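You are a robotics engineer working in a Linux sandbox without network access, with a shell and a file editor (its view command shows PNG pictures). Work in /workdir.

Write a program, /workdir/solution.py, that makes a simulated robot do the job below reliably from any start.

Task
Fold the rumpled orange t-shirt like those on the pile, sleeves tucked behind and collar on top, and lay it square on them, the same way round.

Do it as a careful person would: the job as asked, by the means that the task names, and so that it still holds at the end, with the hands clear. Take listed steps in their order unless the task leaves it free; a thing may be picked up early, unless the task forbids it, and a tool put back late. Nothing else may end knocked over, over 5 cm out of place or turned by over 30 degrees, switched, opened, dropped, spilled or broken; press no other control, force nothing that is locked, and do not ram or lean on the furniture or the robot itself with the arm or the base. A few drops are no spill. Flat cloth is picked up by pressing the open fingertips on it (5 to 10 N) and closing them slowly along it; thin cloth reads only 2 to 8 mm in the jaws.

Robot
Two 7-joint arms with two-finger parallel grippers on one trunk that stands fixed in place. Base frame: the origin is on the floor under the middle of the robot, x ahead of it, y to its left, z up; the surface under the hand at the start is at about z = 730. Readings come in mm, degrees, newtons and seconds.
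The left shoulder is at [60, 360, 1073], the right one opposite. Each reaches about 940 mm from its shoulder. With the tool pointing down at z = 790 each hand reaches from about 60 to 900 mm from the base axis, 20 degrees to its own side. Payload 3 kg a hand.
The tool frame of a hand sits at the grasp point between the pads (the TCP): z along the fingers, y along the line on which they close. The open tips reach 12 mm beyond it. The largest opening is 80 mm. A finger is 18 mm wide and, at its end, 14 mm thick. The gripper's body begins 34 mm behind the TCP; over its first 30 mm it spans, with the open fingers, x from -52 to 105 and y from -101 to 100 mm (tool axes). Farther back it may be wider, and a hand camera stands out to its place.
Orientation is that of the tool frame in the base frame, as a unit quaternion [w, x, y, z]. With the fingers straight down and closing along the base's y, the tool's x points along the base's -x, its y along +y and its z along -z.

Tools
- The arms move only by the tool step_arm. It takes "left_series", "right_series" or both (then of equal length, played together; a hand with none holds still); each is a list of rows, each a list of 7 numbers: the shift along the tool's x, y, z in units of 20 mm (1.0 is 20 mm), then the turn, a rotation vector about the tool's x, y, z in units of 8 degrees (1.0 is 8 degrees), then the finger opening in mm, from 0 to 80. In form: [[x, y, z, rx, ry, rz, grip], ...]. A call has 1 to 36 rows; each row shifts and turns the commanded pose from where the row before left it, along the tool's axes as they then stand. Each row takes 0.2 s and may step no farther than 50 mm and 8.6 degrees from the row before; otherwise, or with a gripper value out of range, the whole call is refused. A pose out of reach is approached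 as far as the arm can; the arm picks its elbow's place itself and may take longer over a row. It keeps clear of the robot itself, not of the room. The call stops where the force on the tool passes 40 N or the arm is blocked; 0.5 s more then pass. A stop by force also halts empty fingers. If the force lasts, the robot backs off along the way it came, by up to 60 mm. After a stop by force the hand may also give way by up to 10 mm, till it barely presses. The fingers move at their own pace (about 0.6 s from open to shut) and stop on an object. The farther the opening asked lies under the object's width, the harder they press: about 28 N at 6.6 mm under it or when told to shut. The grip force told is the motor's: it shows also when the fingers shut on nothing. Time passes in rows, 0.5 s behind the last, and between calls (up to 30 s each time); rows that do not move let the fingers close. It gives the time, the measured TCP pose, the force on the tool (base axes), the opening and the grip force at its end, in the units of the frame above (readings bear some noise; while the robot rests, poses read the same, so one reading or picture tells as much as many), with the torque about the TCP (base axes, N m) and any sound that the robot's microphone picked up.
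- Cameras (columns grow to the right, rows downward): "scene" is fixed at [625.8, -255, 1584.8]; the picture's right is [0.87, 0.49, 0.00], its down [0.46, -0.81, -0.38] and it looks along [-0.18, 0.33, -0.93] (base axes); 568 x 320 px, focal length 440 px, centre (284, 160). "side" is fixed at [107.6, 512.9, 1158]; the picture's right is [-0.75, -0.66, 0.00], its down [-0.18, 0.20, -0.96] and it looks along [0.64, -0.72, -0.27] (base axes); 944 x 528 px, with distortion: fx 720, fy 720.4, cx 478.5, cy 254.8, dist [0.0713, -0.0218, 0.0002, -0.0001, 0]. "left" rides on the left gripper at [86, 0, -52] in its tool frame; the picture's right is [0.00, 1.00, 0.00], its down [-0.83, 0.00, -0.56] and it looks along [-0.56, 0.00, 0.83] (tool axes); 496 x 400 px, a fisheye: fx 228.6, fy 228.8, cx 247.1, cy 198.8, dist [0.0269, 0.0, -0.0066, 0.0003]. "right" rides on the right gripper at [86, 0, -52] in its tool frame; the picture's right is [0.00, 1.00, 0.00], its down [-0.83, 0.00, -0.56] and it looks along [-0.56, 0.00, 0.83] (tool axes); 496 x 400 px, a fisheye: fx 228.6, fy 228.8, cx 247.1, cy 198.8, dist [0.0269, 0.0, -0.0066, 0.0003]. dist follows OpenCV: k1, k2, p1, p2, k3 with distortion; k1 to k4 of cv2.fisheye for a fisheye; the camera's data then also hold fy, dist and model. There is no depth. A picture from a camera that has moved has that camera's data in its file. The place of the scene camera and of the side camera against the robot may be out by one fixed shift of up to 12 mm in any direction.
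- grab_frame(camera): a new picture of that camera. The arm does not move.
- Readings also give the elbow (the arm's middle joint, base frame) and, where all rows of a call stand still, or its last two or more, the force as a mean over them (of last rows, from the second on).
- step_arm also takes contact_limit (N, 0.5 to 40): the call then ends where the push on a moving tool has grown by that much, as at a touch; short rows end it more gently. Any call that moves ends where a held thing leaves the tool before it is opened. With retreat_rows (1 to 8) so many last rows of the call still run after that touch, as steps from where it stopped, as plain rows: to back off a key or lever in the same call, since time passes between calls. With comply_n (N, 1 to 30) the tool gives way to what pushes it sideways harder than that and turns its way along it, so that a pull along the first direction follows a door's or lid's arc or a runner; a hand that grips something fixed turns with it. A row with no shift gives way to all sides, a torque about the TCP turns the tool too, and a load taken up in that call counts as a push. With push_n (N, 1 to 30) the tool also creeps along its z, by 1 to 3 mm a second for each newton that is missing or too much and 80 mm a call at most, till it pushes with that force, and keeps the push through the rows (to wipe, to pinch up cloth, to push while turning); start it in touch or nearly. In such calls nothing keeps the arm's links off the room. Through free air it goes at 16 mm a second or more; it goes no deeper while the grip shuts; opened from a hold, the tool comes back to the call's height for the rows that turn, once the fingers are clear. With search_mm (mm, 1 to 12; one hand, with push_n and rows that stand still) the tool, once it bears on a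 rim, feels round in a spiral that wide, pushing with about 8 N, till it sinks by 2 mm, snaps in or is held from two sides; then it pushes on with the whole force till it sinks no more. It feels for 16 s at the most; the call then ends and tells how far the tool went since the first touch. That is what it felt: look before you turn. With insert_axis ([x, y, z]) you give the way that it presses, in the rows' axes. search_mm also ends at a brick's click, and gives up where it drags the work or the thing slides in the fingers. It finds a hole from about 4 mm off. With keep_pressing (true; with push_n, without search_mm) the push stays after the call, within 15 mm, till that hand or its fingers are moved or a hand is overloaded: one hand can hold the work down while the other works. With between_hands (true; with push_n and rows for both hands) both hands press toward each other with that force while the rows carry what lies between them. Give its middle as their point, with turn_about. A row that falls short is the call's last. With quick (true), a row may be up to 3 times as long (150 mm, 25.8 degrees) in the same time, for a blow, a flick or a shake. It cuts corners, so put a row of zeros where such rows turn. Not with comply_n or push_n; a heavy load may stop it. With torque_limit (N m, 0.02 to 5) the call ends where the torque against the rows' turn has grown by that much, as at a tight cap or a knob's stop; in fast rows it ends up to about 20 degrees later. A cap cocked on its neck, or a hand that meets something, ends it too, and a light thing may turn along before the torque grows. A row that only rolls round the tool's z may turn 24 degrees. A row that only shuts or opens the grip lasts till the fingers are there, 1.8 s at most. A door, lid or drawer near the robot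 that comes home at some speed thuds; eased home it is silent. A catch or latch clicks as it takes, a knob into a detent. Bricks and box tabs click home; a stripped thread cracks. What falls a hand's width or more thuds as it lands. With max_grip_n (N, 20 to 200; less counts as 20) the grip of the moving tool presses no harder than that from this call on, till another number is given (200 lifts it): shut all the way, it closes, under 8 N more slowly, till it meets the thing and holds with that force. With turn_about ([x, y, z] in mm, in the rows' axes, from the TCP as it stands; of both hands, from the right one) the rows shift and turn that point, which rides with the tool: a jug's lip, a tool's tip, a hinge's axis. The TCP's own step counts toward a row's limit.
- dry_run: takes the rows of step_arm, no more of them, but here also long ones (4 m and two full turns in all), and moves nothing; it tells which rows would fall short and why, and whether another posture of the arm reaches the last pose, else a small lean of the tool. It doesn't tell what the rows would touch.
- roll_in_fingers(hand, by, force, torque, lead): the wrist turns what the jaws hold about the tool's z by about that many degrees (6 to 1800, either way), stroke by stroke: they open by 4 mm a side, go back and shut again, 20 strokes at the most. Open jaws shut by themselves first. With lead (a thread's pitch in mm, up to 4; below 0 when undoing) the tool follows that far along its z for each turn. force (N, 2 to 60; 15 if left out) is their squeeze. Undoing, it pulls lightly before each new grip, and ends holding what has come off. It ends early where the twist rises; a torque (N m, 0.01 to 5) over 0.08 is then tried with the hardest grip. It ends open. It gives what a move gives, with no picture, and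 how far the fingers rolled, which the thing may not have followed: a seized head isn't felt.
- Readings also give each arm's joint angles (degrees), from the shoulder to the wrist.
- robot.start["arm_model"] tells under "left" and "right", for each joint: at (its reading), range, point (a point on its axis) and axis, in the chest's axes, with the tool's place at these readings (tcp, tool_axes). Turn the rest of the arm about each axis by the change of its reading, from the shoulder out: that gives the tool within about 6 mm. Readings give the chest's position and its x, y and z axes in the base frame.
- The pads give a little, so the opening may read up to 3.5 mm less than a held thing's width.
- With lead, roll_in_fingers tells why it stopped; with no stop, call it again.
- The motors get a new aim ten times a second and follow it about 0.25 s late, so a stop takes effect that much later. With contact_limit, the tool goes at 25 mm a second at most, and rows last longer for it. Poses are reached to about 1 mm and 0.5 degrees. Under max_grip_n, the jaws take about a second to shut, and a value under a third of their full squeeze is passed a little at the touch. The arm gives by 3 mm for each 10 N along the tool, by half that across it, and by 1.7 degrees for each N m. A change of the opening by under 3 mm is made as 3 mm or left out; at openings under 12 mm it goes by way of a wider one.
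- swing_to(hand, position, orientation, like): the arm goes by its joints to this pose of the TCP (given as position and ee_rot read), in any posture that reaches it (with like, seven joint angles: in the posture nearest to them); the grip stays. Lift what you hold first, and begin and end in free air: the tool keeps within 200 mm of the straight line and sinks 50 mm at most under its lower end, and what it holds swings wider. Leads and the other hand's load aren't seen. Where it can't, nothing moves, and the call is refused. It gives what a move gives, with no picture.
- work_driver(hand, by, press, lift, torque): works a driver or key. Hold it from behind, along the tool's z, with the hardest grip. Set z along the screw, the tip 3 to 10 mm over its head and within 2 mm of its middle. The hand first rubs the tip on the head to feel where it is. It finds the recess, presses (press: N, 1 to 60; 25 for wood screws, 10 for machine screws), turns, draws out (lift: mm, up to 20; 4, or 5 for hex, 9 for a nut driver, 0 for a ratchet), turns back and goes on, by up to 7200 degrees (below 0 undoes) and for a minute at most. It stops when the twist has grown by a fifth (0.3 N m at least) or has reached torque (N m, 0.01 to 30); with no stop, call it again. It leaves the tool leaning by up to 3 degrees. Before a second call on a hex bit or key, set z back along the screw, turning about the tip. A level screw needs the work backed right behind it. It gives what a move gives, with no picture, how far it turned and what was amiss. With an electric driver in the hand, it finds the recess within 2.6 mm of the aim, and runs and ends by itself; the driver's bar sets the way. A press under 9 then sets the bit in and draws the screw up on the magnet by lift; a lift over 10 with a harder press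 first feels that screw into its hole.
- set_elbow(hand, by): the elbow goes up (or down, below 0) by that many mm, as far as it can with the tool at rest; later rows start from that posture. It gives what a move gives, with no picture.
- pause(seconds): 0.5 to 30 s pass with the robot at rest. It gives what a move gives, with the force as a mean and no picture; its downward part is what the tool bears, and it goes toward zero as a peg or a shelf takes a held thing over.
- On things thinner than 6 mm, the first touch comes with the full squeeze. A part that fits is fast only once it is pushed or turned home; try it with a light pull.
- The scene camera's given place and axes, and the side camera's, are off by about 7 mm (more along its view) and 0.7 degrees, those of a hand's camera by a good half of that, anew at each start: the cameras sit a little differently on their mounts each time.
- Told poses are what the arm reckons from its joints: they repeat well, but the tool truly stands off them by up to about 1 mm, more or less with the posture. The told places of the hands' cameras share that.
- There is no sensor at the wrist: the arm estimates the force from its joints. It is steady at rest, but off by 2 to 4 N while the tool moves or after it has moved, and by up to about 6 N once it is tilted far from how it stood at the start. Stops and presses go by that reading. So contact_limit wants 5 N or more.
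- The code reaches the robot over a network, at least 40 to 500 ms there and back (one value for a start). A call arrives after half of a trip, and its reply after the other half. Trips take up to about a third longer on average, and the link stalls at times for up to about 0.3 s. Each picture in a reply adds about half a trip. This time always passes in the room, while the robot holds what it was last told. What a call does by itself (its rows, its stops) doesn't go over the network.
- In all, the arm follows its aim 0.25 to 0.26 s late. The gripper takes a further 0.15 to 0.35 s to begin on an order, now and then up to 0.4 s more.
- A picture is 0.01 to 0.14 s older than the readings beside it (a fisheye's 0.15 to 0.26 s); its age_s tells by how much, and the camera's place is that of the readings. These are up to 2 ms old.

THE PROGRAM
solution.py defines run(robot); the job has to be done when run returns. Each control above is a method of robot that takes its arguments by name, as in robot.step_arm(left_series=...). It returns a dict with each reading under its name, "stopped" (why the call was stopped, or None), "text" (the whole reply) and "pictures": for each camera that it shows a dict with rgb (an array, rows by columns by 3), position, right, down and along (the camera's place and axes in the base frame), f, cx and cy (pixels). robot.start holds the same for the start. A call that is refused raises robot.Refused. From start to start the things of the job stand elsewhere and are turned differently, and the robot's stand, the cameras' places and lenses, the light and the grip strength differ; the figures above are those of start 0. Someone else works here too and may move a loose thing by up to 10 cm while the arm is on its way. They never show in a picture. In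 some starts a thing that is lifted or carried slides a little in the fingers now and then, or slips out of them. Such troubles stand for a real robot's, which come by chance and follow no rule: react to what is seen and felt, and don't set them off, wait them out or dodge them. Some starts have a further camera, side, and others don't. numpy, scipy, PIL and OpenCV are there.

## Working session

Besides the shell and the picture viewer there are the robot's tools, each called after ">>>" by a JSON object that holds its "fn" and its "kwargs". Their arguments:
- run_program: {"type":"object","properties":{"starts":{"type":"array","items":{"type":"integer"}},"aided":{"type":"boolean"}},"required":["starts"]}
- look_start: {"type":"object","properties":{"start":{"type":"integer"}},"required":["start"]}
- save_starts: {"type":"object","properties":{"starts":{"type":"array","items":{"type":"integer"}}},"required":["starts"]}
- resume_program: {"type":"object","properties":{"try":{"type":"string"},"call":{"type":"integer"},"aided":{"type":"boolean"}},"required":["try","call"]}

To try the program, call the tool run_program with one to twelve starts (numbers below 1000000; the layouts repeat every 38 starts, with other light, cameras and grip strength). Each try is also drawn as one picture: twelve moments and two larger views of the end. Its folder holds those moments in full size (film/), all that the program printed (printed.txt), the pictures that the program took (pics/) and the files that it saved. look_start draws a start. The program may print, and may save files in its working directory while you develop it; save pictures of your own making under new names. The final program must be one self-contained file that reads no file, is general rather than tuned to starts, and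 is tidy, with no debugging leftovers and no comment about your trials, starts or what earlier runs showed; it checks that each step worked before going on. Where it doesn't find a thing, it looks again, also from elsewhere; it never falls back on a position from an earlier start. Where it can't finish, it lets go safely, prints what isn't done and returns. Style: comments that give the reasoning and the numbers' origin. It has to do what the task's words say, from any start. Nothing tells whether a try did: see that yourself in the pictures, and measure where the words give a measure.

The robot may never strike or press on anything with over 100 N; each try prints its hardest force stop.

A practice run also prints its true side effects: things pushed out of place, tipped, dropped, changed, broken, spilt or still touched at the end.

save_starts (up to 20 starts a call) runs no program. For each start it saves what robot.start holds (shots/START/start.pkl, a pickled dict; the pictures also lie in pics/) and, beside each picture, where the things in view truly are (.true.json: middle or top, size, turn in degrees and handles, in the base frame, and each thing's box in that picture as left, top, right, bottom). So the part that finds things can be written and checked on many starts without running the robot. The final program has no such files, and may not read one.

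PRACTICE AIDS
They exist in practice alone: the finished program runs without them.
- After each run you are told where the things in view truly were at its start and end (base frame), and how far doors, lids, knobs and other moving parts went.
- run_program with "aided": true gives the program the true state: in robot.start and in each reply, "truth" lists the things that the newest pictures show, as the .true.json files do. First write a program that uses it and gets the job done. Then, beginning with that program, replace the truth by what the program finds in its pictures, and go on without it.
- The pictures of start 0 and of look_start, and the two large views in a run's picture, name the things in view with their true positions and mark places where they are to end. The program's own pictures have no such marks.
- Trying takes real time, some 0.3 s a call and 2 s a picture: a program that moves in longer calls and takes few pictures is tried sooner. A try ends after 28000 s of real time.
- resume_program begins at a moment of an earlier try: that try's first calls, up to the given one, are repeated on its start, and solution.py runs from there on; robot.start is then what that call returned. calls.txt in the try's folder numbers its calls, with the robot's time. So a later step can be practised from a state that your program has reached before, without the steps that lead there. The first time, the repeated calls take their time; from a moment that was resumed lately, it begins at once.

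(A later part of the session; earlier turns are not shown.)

>>> {"fn": "run_program", "kwargs": {"starts": [0,1,3,6,7,10,11,13,21,26,28,35], "aided": true}}

```text
start 0: the program ran to its end; ended at 373 s after 157 calls; force stops 1, the hardest at 40 N; side effects: none; picture: runs/019_start0/film.png
truly, at the start (base frame, mm): orange t-shirt middle [641.0, -54.0, 756.0], its own corners (two of the hem, then the upper outer ends) [[585.0, -73.0, 736.0], [614.0, -28.0, 732.0], [649.0, -88.0, 731.0], [650.0, 91.0, 737.0]], the middle of its top edge [684.0, -19.0, 732.0], 20% lying open; folded orange t-shirt middle [686.0, -355.0, 761.0], turned -89.0 degrees; folded orange t-shirt middle [684.0, -363.0, 740.0], turned -92.0 degrees
truly, at the end (base frame, mm): orange t-shirt middle [669.0, -309.0, 777.0], its own corners (two of the hem, then the upper outer ends) [[611.0, -257.0, 739.0], [592.0, -300.0, 738.0], [725.0, -276.0, 793.0], [646.0, -275.0, 786.0]], the middle of its top edge [800.0, -290.0, 789.0], 28% lying open; folded orange t-shirt middle [721.0, -330.0, 761.0], turned -75.0 degrees; folded orange t-shirt middle [727.0, -329.0, 740.0], turned -78.0 degrees
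The shirt lies folded on the pile.

start 1: the program ran to its end; ended at 320 s after 133 calls; force stops 0; side effects: none; picture: runs/019_start1/film.png
truly, at the start (base frame, mm): orange t-shirt middle [646.0, -4.0, 756.0], its own corners (two of the hem, then the upper outer ends) [[600.0, -43.0, 736.0], [611.0, 10.0, 732.0], [665.0, -33.0, 731.0], [600.0, 134.0, 737.0]], the middle of its top edge [672.0, 44.0, 732.0], 20% lying open; folded orange t-shirt middle [703.0, -377.0, 761.0], turned -59.0 degrees; folded orange t-shirt middle [706.0, -384.0, 740.0], turned -62.0 degrees
truly, at the end (base frame, mm): orange t-shirt middle [708.0, -362.0, 786.0], its own corners (two of the hem, then the upper outer ends) [[798.0, -272.0, 771.0], [841.0, -352.0, 772.0], [676.0, -315.0, 795.0], [650.0, -298.0, 783.0]], the middle of its top edge [777.0, -294.0, 783.0], 25% lying open; folded orange t-shirt middle [701.0, -372.0, 761.0], turned -59.0 degrees; folded orange t-shirt middle [703.0, -377.0, 740.0], turned -61.0 degrees
The shirt lies folded on the pile.

start 3: the program ran to its end; ended at 117 s after 44 calls; force stops 0; side effects: none; picture: runs/019_start3/film.png
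truly, at the start (base frame, mm): orange t-shirt middle [551.0, -83.0, 756.0], its own corners (two of the hem, then the upper outer ends) [[493.0, -95.0, 736.0], [528.0, -54.0, 732.0], [554.0, -117.0, 731.0], [578.0, 61.0, 737.0]], the middle of its top edge [598.0, -53.0, 732.0], 20% lying open; folded orange t-shirt middle [583.0, -421.0, 761.0], turned -72.0 degrees; folded orange t-shirt middle [585.0, -422.0, 740.0], turned -74.0 degrees; wash basket middle [845.0, 360.0, 795.0], turned -90.0 degrees
truly, at the end (base frame, mm): orange t-shirt middle [445.0, 26.0, 736.0], its own corners (two of the hem, then the upper outer ends) [[580.0, -219.0, 732.0], [331.0, -181.0, 736.0], [438.0, 115.0, 735.0], [680.0, 149.0, 731.0]], the middle of its top edge [431.0, 234.0, 732.0], 72% lying open; folded orange t-shirt middle [583.0, -421.0, 761.0], turned -72.0 degrees; folded orange t-shirt middle [585.0, -422.0, 740.0], turned -74.0 degrees
Setback: no cloth where it should lie
Not done: the shirt does not lie folded on the pile.

start 6: the program ran to its end; ended at 229 s after 91 calls; force stops 0; side effects: none; picture: runs/019_start6/film.png
truly, at the start (base frame, mm): orange t-shirt middle [441.0, -205.0, 756.0], its own corners (two of the hem, then the upper outer ends) [[393.0, -241.0, 736.0], [407.0, -189.0, 732.0], [458.0, -235.0, 731.0], [403.0, -63.0, 737.0]], the middle of its top edge [470.0, -158.0, 732.0], 21% lying open; folded orange t-shirt middle [484.0, -540.0, 761.0], turned -80.0 degrees; folded orange t-shirt middle [486.0, -541.0, 740.0], turned -83.0 degrees
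truly, at the end (base frame, mm): orange t-shirt middle [334.0, -109.0, 745.0], its own corners (two of the hem, then the upper outer ends) [[364.0, -207.0, 740.0], [288.0, -212.0, 737.0], [365.0, -110.0, 753.0], [430.0, -136.0, 741.0]], the middle of its top edge [340.0, -168.0, 763.0], 24% lying open; folded orange t-shirt middle [484.0, -540.0, 761.0], turned -80.0 degrees; folded orange t-shirt middle [486.0, -541.0, 740.0], turned -83.0 degrees
Setback: a move fell short: stopped in row 2 (left hand): the arm was blocked (arm near the other a
Not done: the shirt does not lie folded on the pile.

start 7: the program ran to its end; ended at 301 s after 135 calls; force stops 0; side effects: none; picture: runs/019_start7/film.png
truly, at the start (base frame, mm): orange t-shirt middle [606.0, -45.0, 756.0], its own corners (two of the hem, then the upper outer ends) [[546.0, -48.0, 736.0], [587.0, -13.0, 732.0], [603.0, -80.0, 731.0], [654.0, 93.0, 737.0]], the middle of its top edge [656.0, -23.0, 732.0], 20% lying open; folded orange t-shirt middle [614.0, -321.0, 761.0], turned -121.0 degrees; folded orange t-shirt middle [609.0, -323.0, 740.0], turned -123.0 degrees
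truly, at the end (base frame, mm): orange t-shirt middle [611.0, -343.0, 790.0], its own corners (two of the hem, then the upper outer ends) [[478.0, -402.0, 732.0], [679.0, -426.0, 773.0], [626.0, -297.0, 794.0], [638.0, -274.0, 772.0]], the middle of its top edge [749.0, -350.0, 755.0], 25% lying open; folded orange t-shirt middle [619.0, -315.0, 761.0], turned -116.0 degrees; folded orange t-shirt middle [621.0, -320.0, 740.0], turned -118.0 degrees
The shirt lies folded on the pile.

start 10: the program ran to its end; ended at 318 s after 136 calls; force stops 0; side effects: none; picture: runs/019_start10/film.png
truly, at the start (base frame, mm): orange t-shirt middle [430.0, 43.0, 756.0], its own corners (two of the hem, then the upper outer ends) [[376.0, 18.0, 736.0], [400.0, 66.0, 732.0], [441.0, 10.0, 731.0], [422.0, 189.0, 737.0]], the middle of its top edge [468.0, 83.0, 732.0], 21% lying open; folded orange t-shirt middle [381.0, -311.0, 761.0], turned -93.0 degrees; wash basket middle [745.0, 560.0, 795.0], turned -90.0 degrees; folded orange t-shirt middle [378.0, -322.0, 740.0], turned -96.0 degrees
truly, at the end (base frame, mm): orange t-shirt middle [357.0, 94.0, 736.0], its own corners (two of the hem, then the upper outer ends) [[240.0, -162.0, 743.0], [450.0, -143.0, 733.0], [558.0, 191.0, 733.0], [367.0, 196.0, 740.0]], the middle of its top edge [309.0, 311.0, 732.0], 70% lying open; folded orange t-shirt middle [381.0, -311.0, 761.0], turned -93.0 degrees
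Setback: the shirt does not come to lie smooth
Not done: the shirt does not lie folded on the pile.

start 11: the program ran to its end; ended at 317 s after 154 calls; force stops 0; side effects: shirt pile was pushed out of place; picture: runs/019_start11/film.png
truly, at the start (base frame, mm): orange t-shirt middle [741.0, 81.0, 756.0], its own corners (two of the hem, then the upper outer ends) [[696.0, 42.0, 736.0], [706.0, 94.0, 732.0], [761.0, 52.0, 731.0], [693.0, 219.0, 737.0]], the middle of its top edge [767.0, 130.0, 732.0], 20% lying open; folded orange t-shirt middle [801.0, -301.0, 761.0], turned -118.0 degrees; folded orange t-shirt middle [795.0, -303.0, 740.0], turned -121.0 degrees
truly, at the end (base frame, mm): orange t-shirt middle [699.0, 264.0, 763.0], its own corners (two of the hem, then the upper outer ends) [[742.0, 242.0, 800.0], [785.0, 272.0, 749.0], [659.0, 267.0, 779.0], [720.0, 240.0, 775.0]], the middle of its top edge [648.0, 310.0, 775.0], 15% lying open; folded orange t-shirt middle [849.0, -205.0, 761.0], turned -113.0 degrees; folded orange t-shirt middle [849.0, -212.0, 740.0], turned -115.0 degrees
Setback: a move fell short: out of reach
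Not done: the shirt does not lie folded on the pile.

start 13: the program ran to its end; ended at 283 s after 109 calls; force stops 0; side effects: none; picture: runs/019_start13/film.png
truly, at the start (base frame, mm): orange t-shirt middle [615.0, -205.0, 756.0], its own corners (two of the hem, then the upper outer ends) [[558.0, -219.0, 736.0], [591.0, -177.0, 732.0], [620.0, -239.0, 731.0], [635.0, -60.0, 737.0]], the middle of its top edge [661.0, -173.0, 732.0], 20% lying open; folded orange t-shirt middle [650.0, -586.0, 761.0], turned -74.0 degrees; folded orange t-shirt middle [652.0, -588.0, 740.0], turned -77.0 degrees
truly, at the end (base frame, mm): orange t-shirt middle [486.0, 39.0, 736.0], its own corners (two of the hem, then the upper outer ends) [[593.0, -209.0, 732.0], [382.0, -207.0, 738.0], [513.0, 152.0, 746.0], [694.0, 151.0, 735.0]], the middle of its top edge [459.0, 248.0, 732.0], 71% lying open; folded orange t-shirt middle [650.0, -586.0, 761.0], turned -74.0 degrees; folded orange t-shirt middle [652.0, -588.0, 740.0], turned -77.0 degrees
Setback: no cloth where it should lie
Not done: the shirt does not lie folded on the pile.

start 21: the program ran to its end; ended at 363 s after 152 calls; force stops 0; side effects: none; picture: runs/019_start21/film.png
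truly, at the start (base frame, mm): orange t-shirt middle [683.0, 47.0, 756.0], its own corners (two of the hem, then the upper outer ends) [[631.0, 19.0, 736.0], [653.0, 68.0, 732.0], [697.0, 15.0, 731.0], [668.0, 193.0, 737.0]], the middle of its top edge [720.0, 90.0, 732.0], 20% lying open; folded orange t-shirt middle [760.0, -403.0, 761.0], turned -74.0 degrees; folded orange t-shirt middle [762.0, -405.0, 740.0], turned -77.0 degrees
truly, at the end (base frame, mm): orange t-shirt middle [757.0, -382.0, 788.0], its own corners (two of the hem, then the upper outer ends) [[849.0, -314.0, 783.0], [859.0, -380.0, 777.0], [751.0, -323.0, 794.0], [742.0, -334.0, 781.0]], the middle of its top edge [805.0, -343.0, 806.0], 23% lying open; folded orange t-shirt middle [753.0, -390.0, 761.0], turned -70.0 degrees; folded orange t-shirt middle [760.0, -390.0, 740.0], turned -72.0 degrees
The shirt lies folded on the pile.

start 26: the program ran to its end; ended at 218 s after 99 calls; force stops 0; side effects: none; picture: runs/019_start26/film.png
truly, at the start (base frame, mm): orange t-shirt middle [557.0, 51.0, 756.0], its own corners (two of the hem, then the upper outer ends) [[499.0, 35.0, 736.0], [531.0, 79.0, 732.0], [562.0, 17.0, 731.0], [573.0, 197.0, 737.0]], the middle of its top edge [601.0, 85.0, 732.0], 20% lying open; folded orange t-shirt middle [479.0, -245.0, 761.0], turned -80.0 degrees; folded orange t-shirt middle [481.0, -246.0, 740.0], turned -83.0 degrees
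truly, at the end (base frame, mm): orange t-shirt middle [377.0, 168.0, 739.0], its own corners (two of the hem, then the upper outer ends) [[410.0, -73.0, 740.0], [340.0, -90.0, 738.0], [432.0, 276.0, 742.0], [415.0, 291.0, 754.0]], the middle of its top edge [365.0, 384.0, 732.0], 48% lying open
Setback: a move fell short: stopped in row 4 (left hand): the arm was blocked (arm near the other a
Not done: the shirt does not lie folded on the pile.

start 28: the program ran to its end; ended at 195 s after 100 calls; force stops 0; side effects: none; picture: runs/019_start28/film.png
truly, at the start (base frame, mm): orange t-shirt middle [441.0, 58.0, 756.0], its own corners (two of the hem, then the upper outer ends) [[381.0, 55.0, 736.0], [422.0, 90.0, 732.0], [438.0, 23.0, 731.0], [490.0, 195.0, 737.0]], the middle of its top edge [491.0, 80.0, 732.0], 20% lying open; folded orange t-shirt middle [391.0, -209.0, 761.0], turned -102.0 degrees; folded orange t-shirt middle [388.0, -221.0, 740.0], turned -105.0 degrees
truly, at the end (base frame, mm): orange t-shirt middle [340.0, 199.0, 738.0], its own corners (two of the hem, then the upper outer ends) [[404.0, -54.0, 741.0], [314.0, -46.0, 736.0], [387.0, 333.0, 742.0], [383.0, 313.0, 752.0]], the middle of its top edge [333.0, 414.0, 732.0], 51% lying open
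Setback: a move fell short: stopped in row 3 (left hand): the arm was blocked (arm near the other a
Not done: the shirt does not lie folded on the pile.

start 35: the program ran to its end; ended at 200 s after 86 calls; force stops 1, the hardest at 40 N; side effects: none; picture: runs/019_start35/film.png
truly, at the start (base frame, mm): orange t-shirt middle [571.0, 76.0, 756.0], its own corners (two of the hem, then the upper outer ends) [[515.0, 55.0, 736.0], [544.0, 101.0, 732.0], [580.0, 42.0, 731.0], [576.0, 222.0, 737.0]], the middle of its top edge [613.0, 112.0, 732.0], 20% lying open; folded orange t-shirt middle [680.0, -269.0, 761.0], turned -110.0 degrees; folded orange t-shirt middle [676.0, -275.0, 740.0], turned -112.0 degrees
truly, at the end (base frame, mm): orange t-shirt middle [568.0, 146.0, 763.0], its own corners (two of the hem, then the upper outer ends) [[551.0, 139.0, 731.0], [543.0, 173.0, 736.0], [524.0, 91.0, 734.0], [655.0, 92.0, 743.0]], the middle of its top edge [571.0, 155.0, 804.0], 16% lying open
Setback: a move fell short: stopped in row 14 (left hand): the force on the tool passed its limit a
Not done: the shirt does not lie folded on the pile.
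```

```bash
cd /workdir && ls runs | tail -15 && for s in 0 1 3 6 7 10 11 13 21 26 28 35; do echo "== $s"; grep -E '^(lie|tail|diagonal|far|folded|half|pinched|stack|TROUBLE|PERFORM)' runs/019_start$s/log.txt | cut -c1-220; done
```

```text
018_start3
018_start30
018_start7
019_start0
019_start1
019_start10
019_start11
019_start13
019_start21
019_start26
019_start28
019_start3
019_start35
019_start6
019_start7
== 0
pinched {'left': 4.0}
tail [540. -72.] 402
pinched {'right': 3.6}
diagonal 641 -135 [649.  86.]
pinched {'left': 4.3}
lie 555 -83 up False length 501 wedge 98 hem 304 True fold [-107, -109, -112, -120, -128, -135, -151, -162, -166] bow 7 span [ 90. 105. 115.] True
PERFORM turn_over 36 {(0.0, 0.0): inf}
pinched {'left': 3.3, 'right': 3.6}
lie 554 -90 up True length 498 wedge 102 hem 254 True fold [-97, -95, -93, -95, -99, -101, -103, -103, -107] bow 4 span [86. 91. 71.] False
PERFORM turn_over 36 {(0.0, 0.0): inf}
pinched {'left': 3.3, 'right': 3.3}
lie 540 -89 up False length 502 wedge 98 hem 254 True fold [-87, -88, -88, -89, -93, -98, -99, -97, -98] bow 3 span [89. 86. 75.] True
far left 127 321 105
far right 473 240 161
PERFORM fold_far_side 35 {(0.0, 0.0): inf}
pinched {'left': 5.0, 'right': 3.6}
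folded [459.  12.] 89.9 length 483 widths [173, 177, 181, 179, 175, 177, 179] widest 92 print []
half drawn 62 [ 459. -167.]
PERFORM fold_in_half 36 {(0.5, 0.5): inf}
pinched {'left': 4.6, 'right': 5.0}
folded [455. -87.] -93.9 length 231 widths [184, 182, 179, 178, 177, 175, 174] widest 94 print [[-36.0, -3.0], [-34.0, -16.0]]
PERFORM shove 35 {(0.0,): inf}
folded [455. -87.] -93.8 length 231 widths [183, 182, 177, 177, 178, 175, 173] widest 94 print [[-36.0, -3.0], [-34.0, -16.0]]
PERFORM carry 19 {(0.5, 0.5): inf}
pinched {'left': 6.3, 'right': 3.6}
stack along -200 108 across -110 146 print []
PERFORM shove 35 {(0.0,): inf}
PERFORM shove 35 {(0.0,): inf}
PERFORM shove 35 {(0.0,): inf}
PERFORM shove 35 {(0.0,): inf}
stack along -151 147 across -119 147 print []
== 1
pinched {'left': 4.4}
tail [598. -76.] 407
pinched {'right': 3.6}
diagonal 737 -141 [743.  93.]
pinched {'left': 4.6}
lie 657 -85 up False length 499 wedge 101 hem 291 True fold [-101, -108, -113, -109, -110, -115, -119, -124, -124] bow 5 span [108. 104. 112.] True
PERFORM turn_over 36 {(0.0, 0.0): inf}
pinched {'left': 3.1, 'right': 5.5}
lie 623 -87 up True length 491 wedge 100 hem 279 True fold [-93, -94, -96, -89, -89, -92, -92, -95, -99] bow 4 span [89. 87. 92.] False
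PERFORM turn_over 36 {(0.0, 0.0): inf}
pinched {'left': 3.4, 'right': 2.7}
lie 650 -85 up False length 502 wedge 99 hem 274 True fold [-82, -84, -89, -83, -85, -89, -93, -97, -97] bow 4 span [86. 80. 89.] True
far left 129 315 110
far right 467 255 147
PERFORM fold_far_side 35 {(0.0, 0.0): inf}
pinched {'left': 3.8, 'right': 4.2}
folded [571.  41.] 96.0 length 477 widths [186, 190, 184, 176, 170, 170, 162] widest 95 print []
half drawn 166 [579. -31.]
PERFORM fold_in_half 36 {(0.5, 0.5): inf}
pinched {'left': 6.9, 'right': 5.2}
folded [569.  15.] -83.4 length 245 widths [180, 155, 179, 182, 189, 193, 195] widest 101 print [[-64.0, -18.0], [-64.0, -2.0]]
PERFORM shove 35 {(0.0,): inf}
folded [569.  16.] -84.1 length 244 widths [179, 152, 179, 181, 187, 190, 193] widest 100 print [[-63.0, -17.0], [-64.0, -2.0]]
PERFORM carry 19 {(0.5, 0.5): inf}
pinched {'left': 8.8, 'right': 3.8}
stack along -118 124 across -107 100 print []
PERFORM shove 35 {(0.0,): inf}
stack along -117 121 across -107 98 print []
== 3
pinched {'left': 3.2}
tail [426. -58.] 389
tail [392. -14.] 352
tail [450. -68.] 398
pinched {'right': 4.4}
diagonal 581 -143 [560.   6.]
pinched {'left': 4.0}
TROUBLE no cloth where it should lie ['run', 'work', 'fold_near_side', 'look_at_shirt', '__init__', 'side_line', 'edge_point']
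== 6
pinched {'left': 3.8}
tail [444. -76.] 406
pinched {'right': 4.0}
diagonal 645 -133 [512.  66.]
pinched {'left': 6.3}
lie 588 -82 up False length 498 wedge 96 hem 307 True fold [-96, -103, -110, -116, -121, -130, -135, -141, -148] bow 1 span [ 88. 100. 129.] True
PERFORM turn_over 36 {(0.0, 0.0): inf}
pinched {'left': 3.8, 'right': 5.0}
lie 675 -87 up True length 498 wedge 98 hem 282 True fold [-97, -98, -100, -102, -104, -105, -105, -107, -107] bow 1 span [ 93.  95. 103.] False
PERFORM turn_over 36 {(0.0, 0.0): inf}
pinched {'left': 4.0, 'right': 3.9}
lie 611 -88 up False length 501 wedge 97 hem 272 True fold [-92, -88, -92, -95, -99, -101, -101, -101, -98] bow 4 span [95. 90. 92.] True
far left 123 325 113
far right 469 258 156
PERFORM fold_far_side 35 {(0.0, 0.0): inf}
pinched {'left': 3.4, 'right': 3.4}
folded [326.   1.] 93.7 length 481 widths [185, 190, 189, 188, 181, 176, 173] widest 96 print []
half drawn 46 [ 339. -193.]
PERFORM fold_in_half 36 {(0.5, 0.5): 31, (0.0, 0.5): 31, (0.5, 0.0): 31, (0.5, 1.0): inf}
pinched {'left': 7.0, 'right': 7.3}
TROUBLE a move fell short: stopped in row 2 (left hand): the arm was blocked (arm near the other arm); the commanded pose is now the measured one ['run', 'work', 'fold_in_half', 'perform', 'act', 'part', 'move', '_play']
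== 7
pinched {'left': 4.8}
tail [544. -14.] 393
pinched {'right': 4.0}
diagonal 670 -137 [702. 156.]
pinched {'left': 4.8}
lie 482 -82 up False length 503 wedge 98 hem 328 True fold [-94, -97, -97, -97, -98, -103, -128, -161, -142] bow 25 span [ 79.  90. 132.] False
PERFORM turn_over 36 {(0.0, 0.0): inf}
pinched {'left': 6.8, 'right': 4.0}
lie 528 -87 up True length 496 wedge 101 hem 266 True fold [-81, -81, -84, -82, -82, -85, -87, -91, -98] bow 5 span [72. 77. 79.] False
PERFORM turn_over 36 {(0.0, 0.0): inf}
pinched {'left': 4.8, 'right': 3.6}
lie 540 -86 up False length 502 wedge 97 hem 264 True fold [-77, -77, -78, -78, -77, -81, -84, -88, -91] bow 4 span [83. 71. 79.] True
far left 130 306 120
far right 470 244 157
PERFORM fold_far_side 35 {(0.0, 0.0): inf}
pinched {'left': 3.2, 'right': 8.0}
folded [514.  89.] 95.3 length 482 widths [192, 190, 188, 179, 173, 167, 165] widest 100 print []
half drawn 79 [529. -72.]
PERFORM fold_in_half 36 {(0.5, 0.5): inf}
pinched {'left': 7.2, 'right': 5.2}
folded [519.  -2.] -83.5 length 245 widths [190, 193, 191, 188, 190, 192, 192] widest 101 print [[-50.0, -19.0], [-41.0, -12.0]]
PERFORM shove 35 {(0.0,): inf}
folded [519.  -4.] -83.4 length 240 widths [190, 192, 192, 191, 190, 192, 192] widest 101 print [[-47.0, -19.0], [-44.0, -15.0]]
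PERFORM carry 19 {(0.5, 0.5): inf}
pinched {'left': 6.4, 'right': 6.0}
stack along -109 144 across -141 91 print [([41.0, -26.0], 8.2)]
PERFORM shove 35 {(0.0,): inf}
stack along -109 145 across -144 92 print [([38.0, -25.0], 7.6)]
== 10
pinched {'left': 4.2}
tail [432. -62.] 412
pinched {'right': 3.4}
diagonal 596 -134 [509. 134.]
pinched {'left': 3.1}
lie 530 -86 up False length 493 wedge 100 hem 308 True fold [-98, -104, -108, -114, -120, -123, -131, -137, -139] bow 2 span [101.  85. 130.] True
PERFORM turn_over 36 {(0.0, 0.0): inf}
pinched {'left': 3.4, 'right': 2.5}
lie 579 -87 up True length 489 wedge 103 hem 272 True fold [-88, -90, -93, -95, -97, -99, -102, -104, -106] bow 0 span [81. 83. 90.] False
PERFORM turn_over 36 {(0.0, 0.0): inf}
pinched {'left': 3.4, 'right': 4.2}
lie 419 -85 up False length 491 wedge 97 hem 274 True fold [-70, -74, -80, -84, -88, -92, -94, -99, -99] bow 3 span [83. 53. 96.] False
PERFORM turn_over 36 {(0.0, 0.0): inf}
pinched {'left': 3.1, 'right': 3.6}
lie 594 -87 up True length 489 wedge 96 hem 280 True fold [-80, -87, -92, -95, -97, -100, -101, -101, -106] bow 4 span [ 81.  81. 103.] False
PERFORM turn_over 36 {(0.0, 0.0): inf}
pinched {'left': 3.6, 'right': 2.5}
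lie 396 -84 up False length 489 wedge 96 hem 282 True fold [-74, -75, -82, -87, -92, -97, -100, -105, -102] bow 5 span [ 79.  65. 103.] False
PERFORM turn_over 36 {(0.0, 0.0): inf}
pinched {'left': 3.1, 'right': 3.1}
lie 537 -86 up True length 488 wedge 95 hem 287 True fold [-65, -71, -77, -81, -87, -91, -95, -99, -107] bow 2 span [ 61.  67. 105.] False
PERFORM turn_over 36 {(0.0, 0.0): inf}
pinched {'left': 3.6, 'right': 3.6}
lie 425 -88 up False length 485 wedge 98 hem 283 True fold [-57, -58, -56, -61, -64, -66, -65, -66, -68] bow 3 span [ 73.  55. 101.] False
PERFORM turn_over 36 {(0.0, 0.0): inf}
pinched {'left': 4.0, 'right': 2.7}
lie 443 -90 up True length 481 wedge 97 hem 279 False fold [-71, -69, -70, -70, -68, -67, -67, -65, -66] bow 1 span [82. 65. 97.] False
PERFORM turn_over 36 {(0.0, 0.0): inf}
pinched {'left': 4.4, 'right': 2.7}
lie 368 -85 up False length 483 wedge 101 hem 280 True fold [-70, -76, -79, -87, -93, -98, -100, -104, -104] bow 4 span [ 81.  60. 103.] False
PERFORM turn_over 36 {(0.0, 0.0): inf}
pinched {'left': 3.8, 'right': 3.6}
TROUBLE the shirt does not come to lie smooth ['run', 'work', 'fold_near_side']
== 11
pinched {'left': 3.2}
tail [658.  -2.] 401
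pinched {'right': 3.6}
diagonal 644 -138 [784. 176.]
pinched {'left': 2.9}
lie 518 -84 up False length 489 wedge 97 hem 290 True fold [-97, -102, -107, -110, -115, -122, -131, -150, -105] bow 26 span [101. 103.  99.] False
PERFORM turn_over 36 {(0.0, 0.0): inf}
pinched {'left': 3.2, 'right': 3.6}
lie 599 -91 up True length 481 wedge 103 hem 258 False fold [-89, -86, -86, -87, -86, -88, -87, -88, -92] bow 3 span [92. 84. 76.] False
PERFORM turn_over 36 {(0.0, 0.0): inf}
pinched {'left': 3.1, 'right': 3.2}
lie 549 -90 up False length 485 wedge 99 hem 255 True fold [-85, -84, -86, -88, -89, -91, -91, -92, -92] bow 1 span [103.  85.  74.] True
far left 131 320 117
far right 464 239 174
PERFORM fold_far_side 35 {(0.0, 0.0): inf}
pinched {'left': 4.2, 'right': 3.2}
folded [618. 112.] 90.7 length 469 widths [185, 189, 189, 189, 183, 181, 181] widest 96 print []
half drawn 221 [618.  98.]
PERFORM fold_in_half 36 {(0.5, 0.5): inf}
pinched {'left': 4.6, 'right': 6.5}
folded [609. 146.] -91.6 length 233 widths [189, 191, 191, 191, 190, 191, 189] widest 98 print [[-51.0, -12.0], [-59.0, -11.0]]
PERFORM shove 35 {(0.0,): inf}
folded [609. 145.] -91.4 length 234 widths [190, 191, 191, 191, 189, 191, 191] widest 97 print [[-53.0, -13.0], [-60.0, -10.0]]
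PERFORM carry 19 {(0.5, 0.5): 15, (0.0, 0.5): 15, (0.5, 0.0): 15, (0.5, 1.0): 15, (1.0, 0.5): 15, (0.0, 0.0): 15, (0.0, 1.0): 15, (1.0, 0.0): 15, (1.0, 1.0): 15}
pinched {'left': 4.1, 'right': 7.8}
TROUBLE a move fell short: out of reach ['run', 'work', 'carry', 'perform', 'act', 'follow', 'move', '_play']
PERFORM shove 35 {(0.0,): inf}
== 13
pinched {'left': 4.7}
tail [502. -78.] 409
pinched {'right': 3.7}
diagonal 631 -136 [636.  48.]
pinched {'left': 4.7}
lie 540 -87 up False length 484 wedge 102 hem 300 True fold [-111, -116, -120, -126, -129, -133, -141, -148, -106] bow 28 span [124. 123. 117.] False
PERFORM turn_over 36 {(0.0, 0.0): inf}
pinched {'left': 4.0, 'right': 3.7}
lie 584 -89 up True length 476 wedge 102 hem 276 False fold [-94, -92, -91, -96, -99, -102, -103, -104, -105] bow 4 span [86. 88. 97.] False
PERFORM turn_over 36 {(0.0, 0.0): inf}
pinched {'left': 3.4, 'right': 4.3}
lie 516 -86 up False length 485 wedge 96 hem 278 True fold [-77, -83, -86, -92, -95, -99, -102, -106, -62] bow 30 span [94. 85. 82.] False
PERFORM turn_over 36 {(0.0, 0.0): inf}
pinched {'left': 6.2, 'right': 3.7}
lie 482 -89 up True length 476 wedge 100 hem 280 False fold [-86, -87, -90, -91, -94, -94, -97, -98, -103] bow 2 span [80. 81. 98.] False
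PERFORM turn_over 36 {(0.0, 0.0): inf}
pinched {'left': 8.4, 'right': 3.7}
lie 443 -86 up False length 480 wedge 98 hem 276 False fold [-74, -79, -85, -89, -94, -98, -99, -101, -11] bow 60 span [108.  83.  63.] False
PERFORM turn_over 36 {(0.0, 0.0): inf}
pinched {'left': 3.7, 'right': 6.8}
lie 422 -88 up True length 472 wedge 100 hem 279 False fold [-79, -79, -83, -87, -89, -93, -95, -97, -99] bow 2 span [79. 73. 95.] False
PERFORM turn_over 36 {(0.0, 0.0): inf}
pinched {'left': 3.1, 'right': 3.4}
TROUBLE no cloth where it should lie ['run', 'work', 'fold_near_side', 'look_at_shirt', '__init__', 'side_line', 'edge_point']
== 21
pinched {'left': 5.3}
tail [604. -68.] 398
pinched {'right': 4.1}
diagonal 660 -136 [744.  61.]
pinched {'left': 3.2}
lie 545 -84 up False length 492 wedge 99 hem 297 True fold [-96, -100, -103, -106, -113, -116, -125, -136, -135] bow 6 span [ 92. 100. 119.] True
PERFORM turn_over 36 {(0.0, 0.0): inf}
pinched {'left': 3.2, 'right': 3.8}
lie 647 -91 up True length 486 wedge 100 hem 264 True fold [-96, -91, -88, -89, -92, -91, -88, -90, -93] bow 4 span [95. 91. 80.] False
PERFORM turn_over 36 {(0.0, 0.0): inf}
pinched {'left': 4.1, 'right': 2.8}
lie 598 -90 up False length 488 wedge 99 hem 260 True fold [-84, -86, -86, -88, -90, -92, -94, -92, -90] bow 3 span [101.  85.  82.] True
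far left 132 321 105
far right 464 248 154
PERFORM fold_far_side 35 {(0.0, 0.0): inf}
pinched {'left': 3.4, 'right': 4.8}
folded [555.  -3.] 91.6 length 474 widths [179, 185, 183, 183, 177, 173, 172] widest 94 print []
half drawn 187 [557. -53.]
PERFORM fold_in_half 36 {(0.5, 0.5): inf}
pinched {'left': 6.5, 'right': 4.8}
folded [548.  -8.] -88.4 length 236 widths [185, 185, 187, 189, 187, 187, 193] widest 99 print [[-55.0, -4.0], [-70.0, -6.0]]
PERFORM shove 35 {(0.0,): inf}
PERFORM shove 35 {(0.0,): inf}
folded [548.  -7.] -88.5 length 236 widths [183, 185, 187, 189, 189, 187, 193] widest 99 print [[-55.0, -5.0], [-70.0, -6.0]]
PERFORM carry 19 {(0.5, 0.5): inf}
pinched {'left': 8.0, 'right': 6.2}
stack along -114 125 across -110 109 print [([17.0, -9.0], 5.3)]
PERFORM shove 35 {(0.0,): inf}
PERFORM shove 35 {(0.0,): inf}
stack along -115 124 across -108 106 print [([17.0, -10.0], 4.6)]
== 26
pinched {'left': 3.8}
tail [428.  32.] 400
pinched {'right': 4.2}
diagonal 630 -134 [549. 213.]
pinched {'left': 6.2}
lie 598 -82 up False length 504 wedge 94 hem 309 True fold [-102, -103, -106, -109, -111, -116, -125, -132, -141] bow 6 span [ 93. 100. 126.] True
PERFORM turn_over 36 {(0.0, 0.0): inf}
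pinched {'left': 3.6, 'right': 7.2}
lie 633 -85 up True length 500 wedge 100 hem 279 True fold [-83, -88, -92, -94, -94, -97, -99, -103, -105] bow 2 span [78. 84. 98.] False
PERFORM turn_over 36 {(0.0, 0.0): inf}
pinched {'left': 3.6, 'right': 3.6}
lie 615 -84 up False length 501 wedge 98 hem 279 True fold [-83, -84, -87, -88, -93, -96, -100, -103, -108] bow 2 span [84. 80. 97.] True
far left 117 315 111
far right 459 262 140
PERFORM fold_far_side 35 {(0.0, 0.0): inf}
pinched {'left': 3.4, 'right': 3.6}
folded [369. 151.] 94.7 length 482 widths [183, 184, 184, 179, 174, 172, 175] widest 94 print []
half drawn 25 [387. -65.]
PERFORM fold_in_half 36 {(0.5, 0.5): 5, (0.0, 0.5): 5, (0.5, 0.0): 5, (0.5, 1.0): 5, (1.0, 0.5): 5, (0.0, 0.0): 5, (0.0, 1.0): 5, (1.0, 0.0): 5, (1.0, 1.0): 5}
TROUBLE a move fell short: stopped in row 4 (left hand): the arm was blocked (arm near the other arm); the commanded pose is now the measured one ['run', 'work', 'fold_in_half', 'perform', 'act', 'pinch_abreast', 'move',
== 28
pinched {'left': 5.0}
tail [472.  64.] 407
pinched {'right': 3.8}
diagonal 642 -135 [519. 250.]
pinched {'left': 4.6}
lie 570 -82 up False length 494 wedge 101 hem 298 True fold [-102, -107, -114, -120, -127, -136, -145, -162, -153] bow 10 span [ 93. 105. 115.] True
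PERFORM turn_over 36 {(0.0, 0.0): inf}
pinched {'left': 3.4, 'right': 3.8}
lie 652 -91 up True length 487 wedge 100 hem 258 True fold [-103, -100, -97, -96, -95, -92, -89, -90, -89] bow 2 span [107.  97.  76.] False
PERFORM turn_over 36 {(0.0, 0.0): inf}
pinched {'left': 3.1, 'right': 3.4}
lie 591 -89 up False length 498 wedge 97 hem 254 True fold [-88, -86, -87, -87, -88, -88, -88, -87, -87] bow 1 span [94. 84. 72.] True
far left 133 319 118
far right 475 238 175
PERFORM fold_far_side 35 {(0.0, 0.0): inf}
pinched {'left': 3.4, 'right': 3.6}
folded [340. 184.] 92.7 length 479 widths [190, 191, 189, 185, 184, 181, 181] widest 97 print []
half drawn 118 [345.  62.]
PERFORM fold_in_half 36 {(0.5, 0.5): 3, (0.0, 0.5): 3, (0.5, 0.0): 3, (0.5, 1.0): 3, (1.0, 0.5): 3, (0.0, 0.0): 3, (0.0, 1.0): 3, (1.0, 0.0): 3, (1.0, 1.0): 3}
TROUBLE a move fell short: stopped in row 3 (left hand): the arm was blocked (arm near the other arm); the commanded pose is now the measured one ['run', 'work', 'fold_in_half', 'perform', 'act', 'pinch_abreast', 'move',
== 35
pinched {'left': 5.7}
tail [512.  20.] 400
pinched {'right': 3.2}
diagonal 646 -136 [638. 197.]
pinched {'left': 3.2}
lie 500 -82 up False length 495 wedge 99 hem 329 True fold [-91, -97, -102, -105, -107, -110, -120, -151, -146] bow 16 span [ 94.  91. 134.] False
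PERFORM turn_over 36 {(0.0, 0.0): inf}
pinched {'left': 3.8, 'right': 3.5}
lie 590 -85 up True length 495 wedge 98 hem 281 True fold [-87, -87, -94, -92, -93, -95, -96, -99, -105] bow 4 span [79. 83. 95.] False
PERFORM turn_over 36 {(0.0, 0.0): inf}
pinched {'left': 3.5, 'right': 3.5}
lie 406 -83 up False length 495 wedge 100 hem 273 True fold [-66, -72, -79, -79, -83, -86, -90, -96, -104] bow 4 span [80. 67. 93.] True
far left 112 303 136
far right 454 258 157
PERFORM fold_far_side 35 {(0.0, 0.0): inf}
pinched {'left': 3.5, 'right': 3.5}
folded [470. 142.] 96.0 length 483 widths [198, 196, 194, 186, 182, 178, 172] widest 101 print []
half drawn 25 [492. -74.]
PERFORM fold_in_half 36 {(0.5, 0.5): inf}
pinched {'left': 5.1, 'right': 4.9}
TROUBLE a move fell short: stopped in row 14 (left hand): the force on the tool passed its limit at 40 N (the readings are from after the stop); the commanded pose is now the measured one ['run', 'work', 'fold_in_half', 
```

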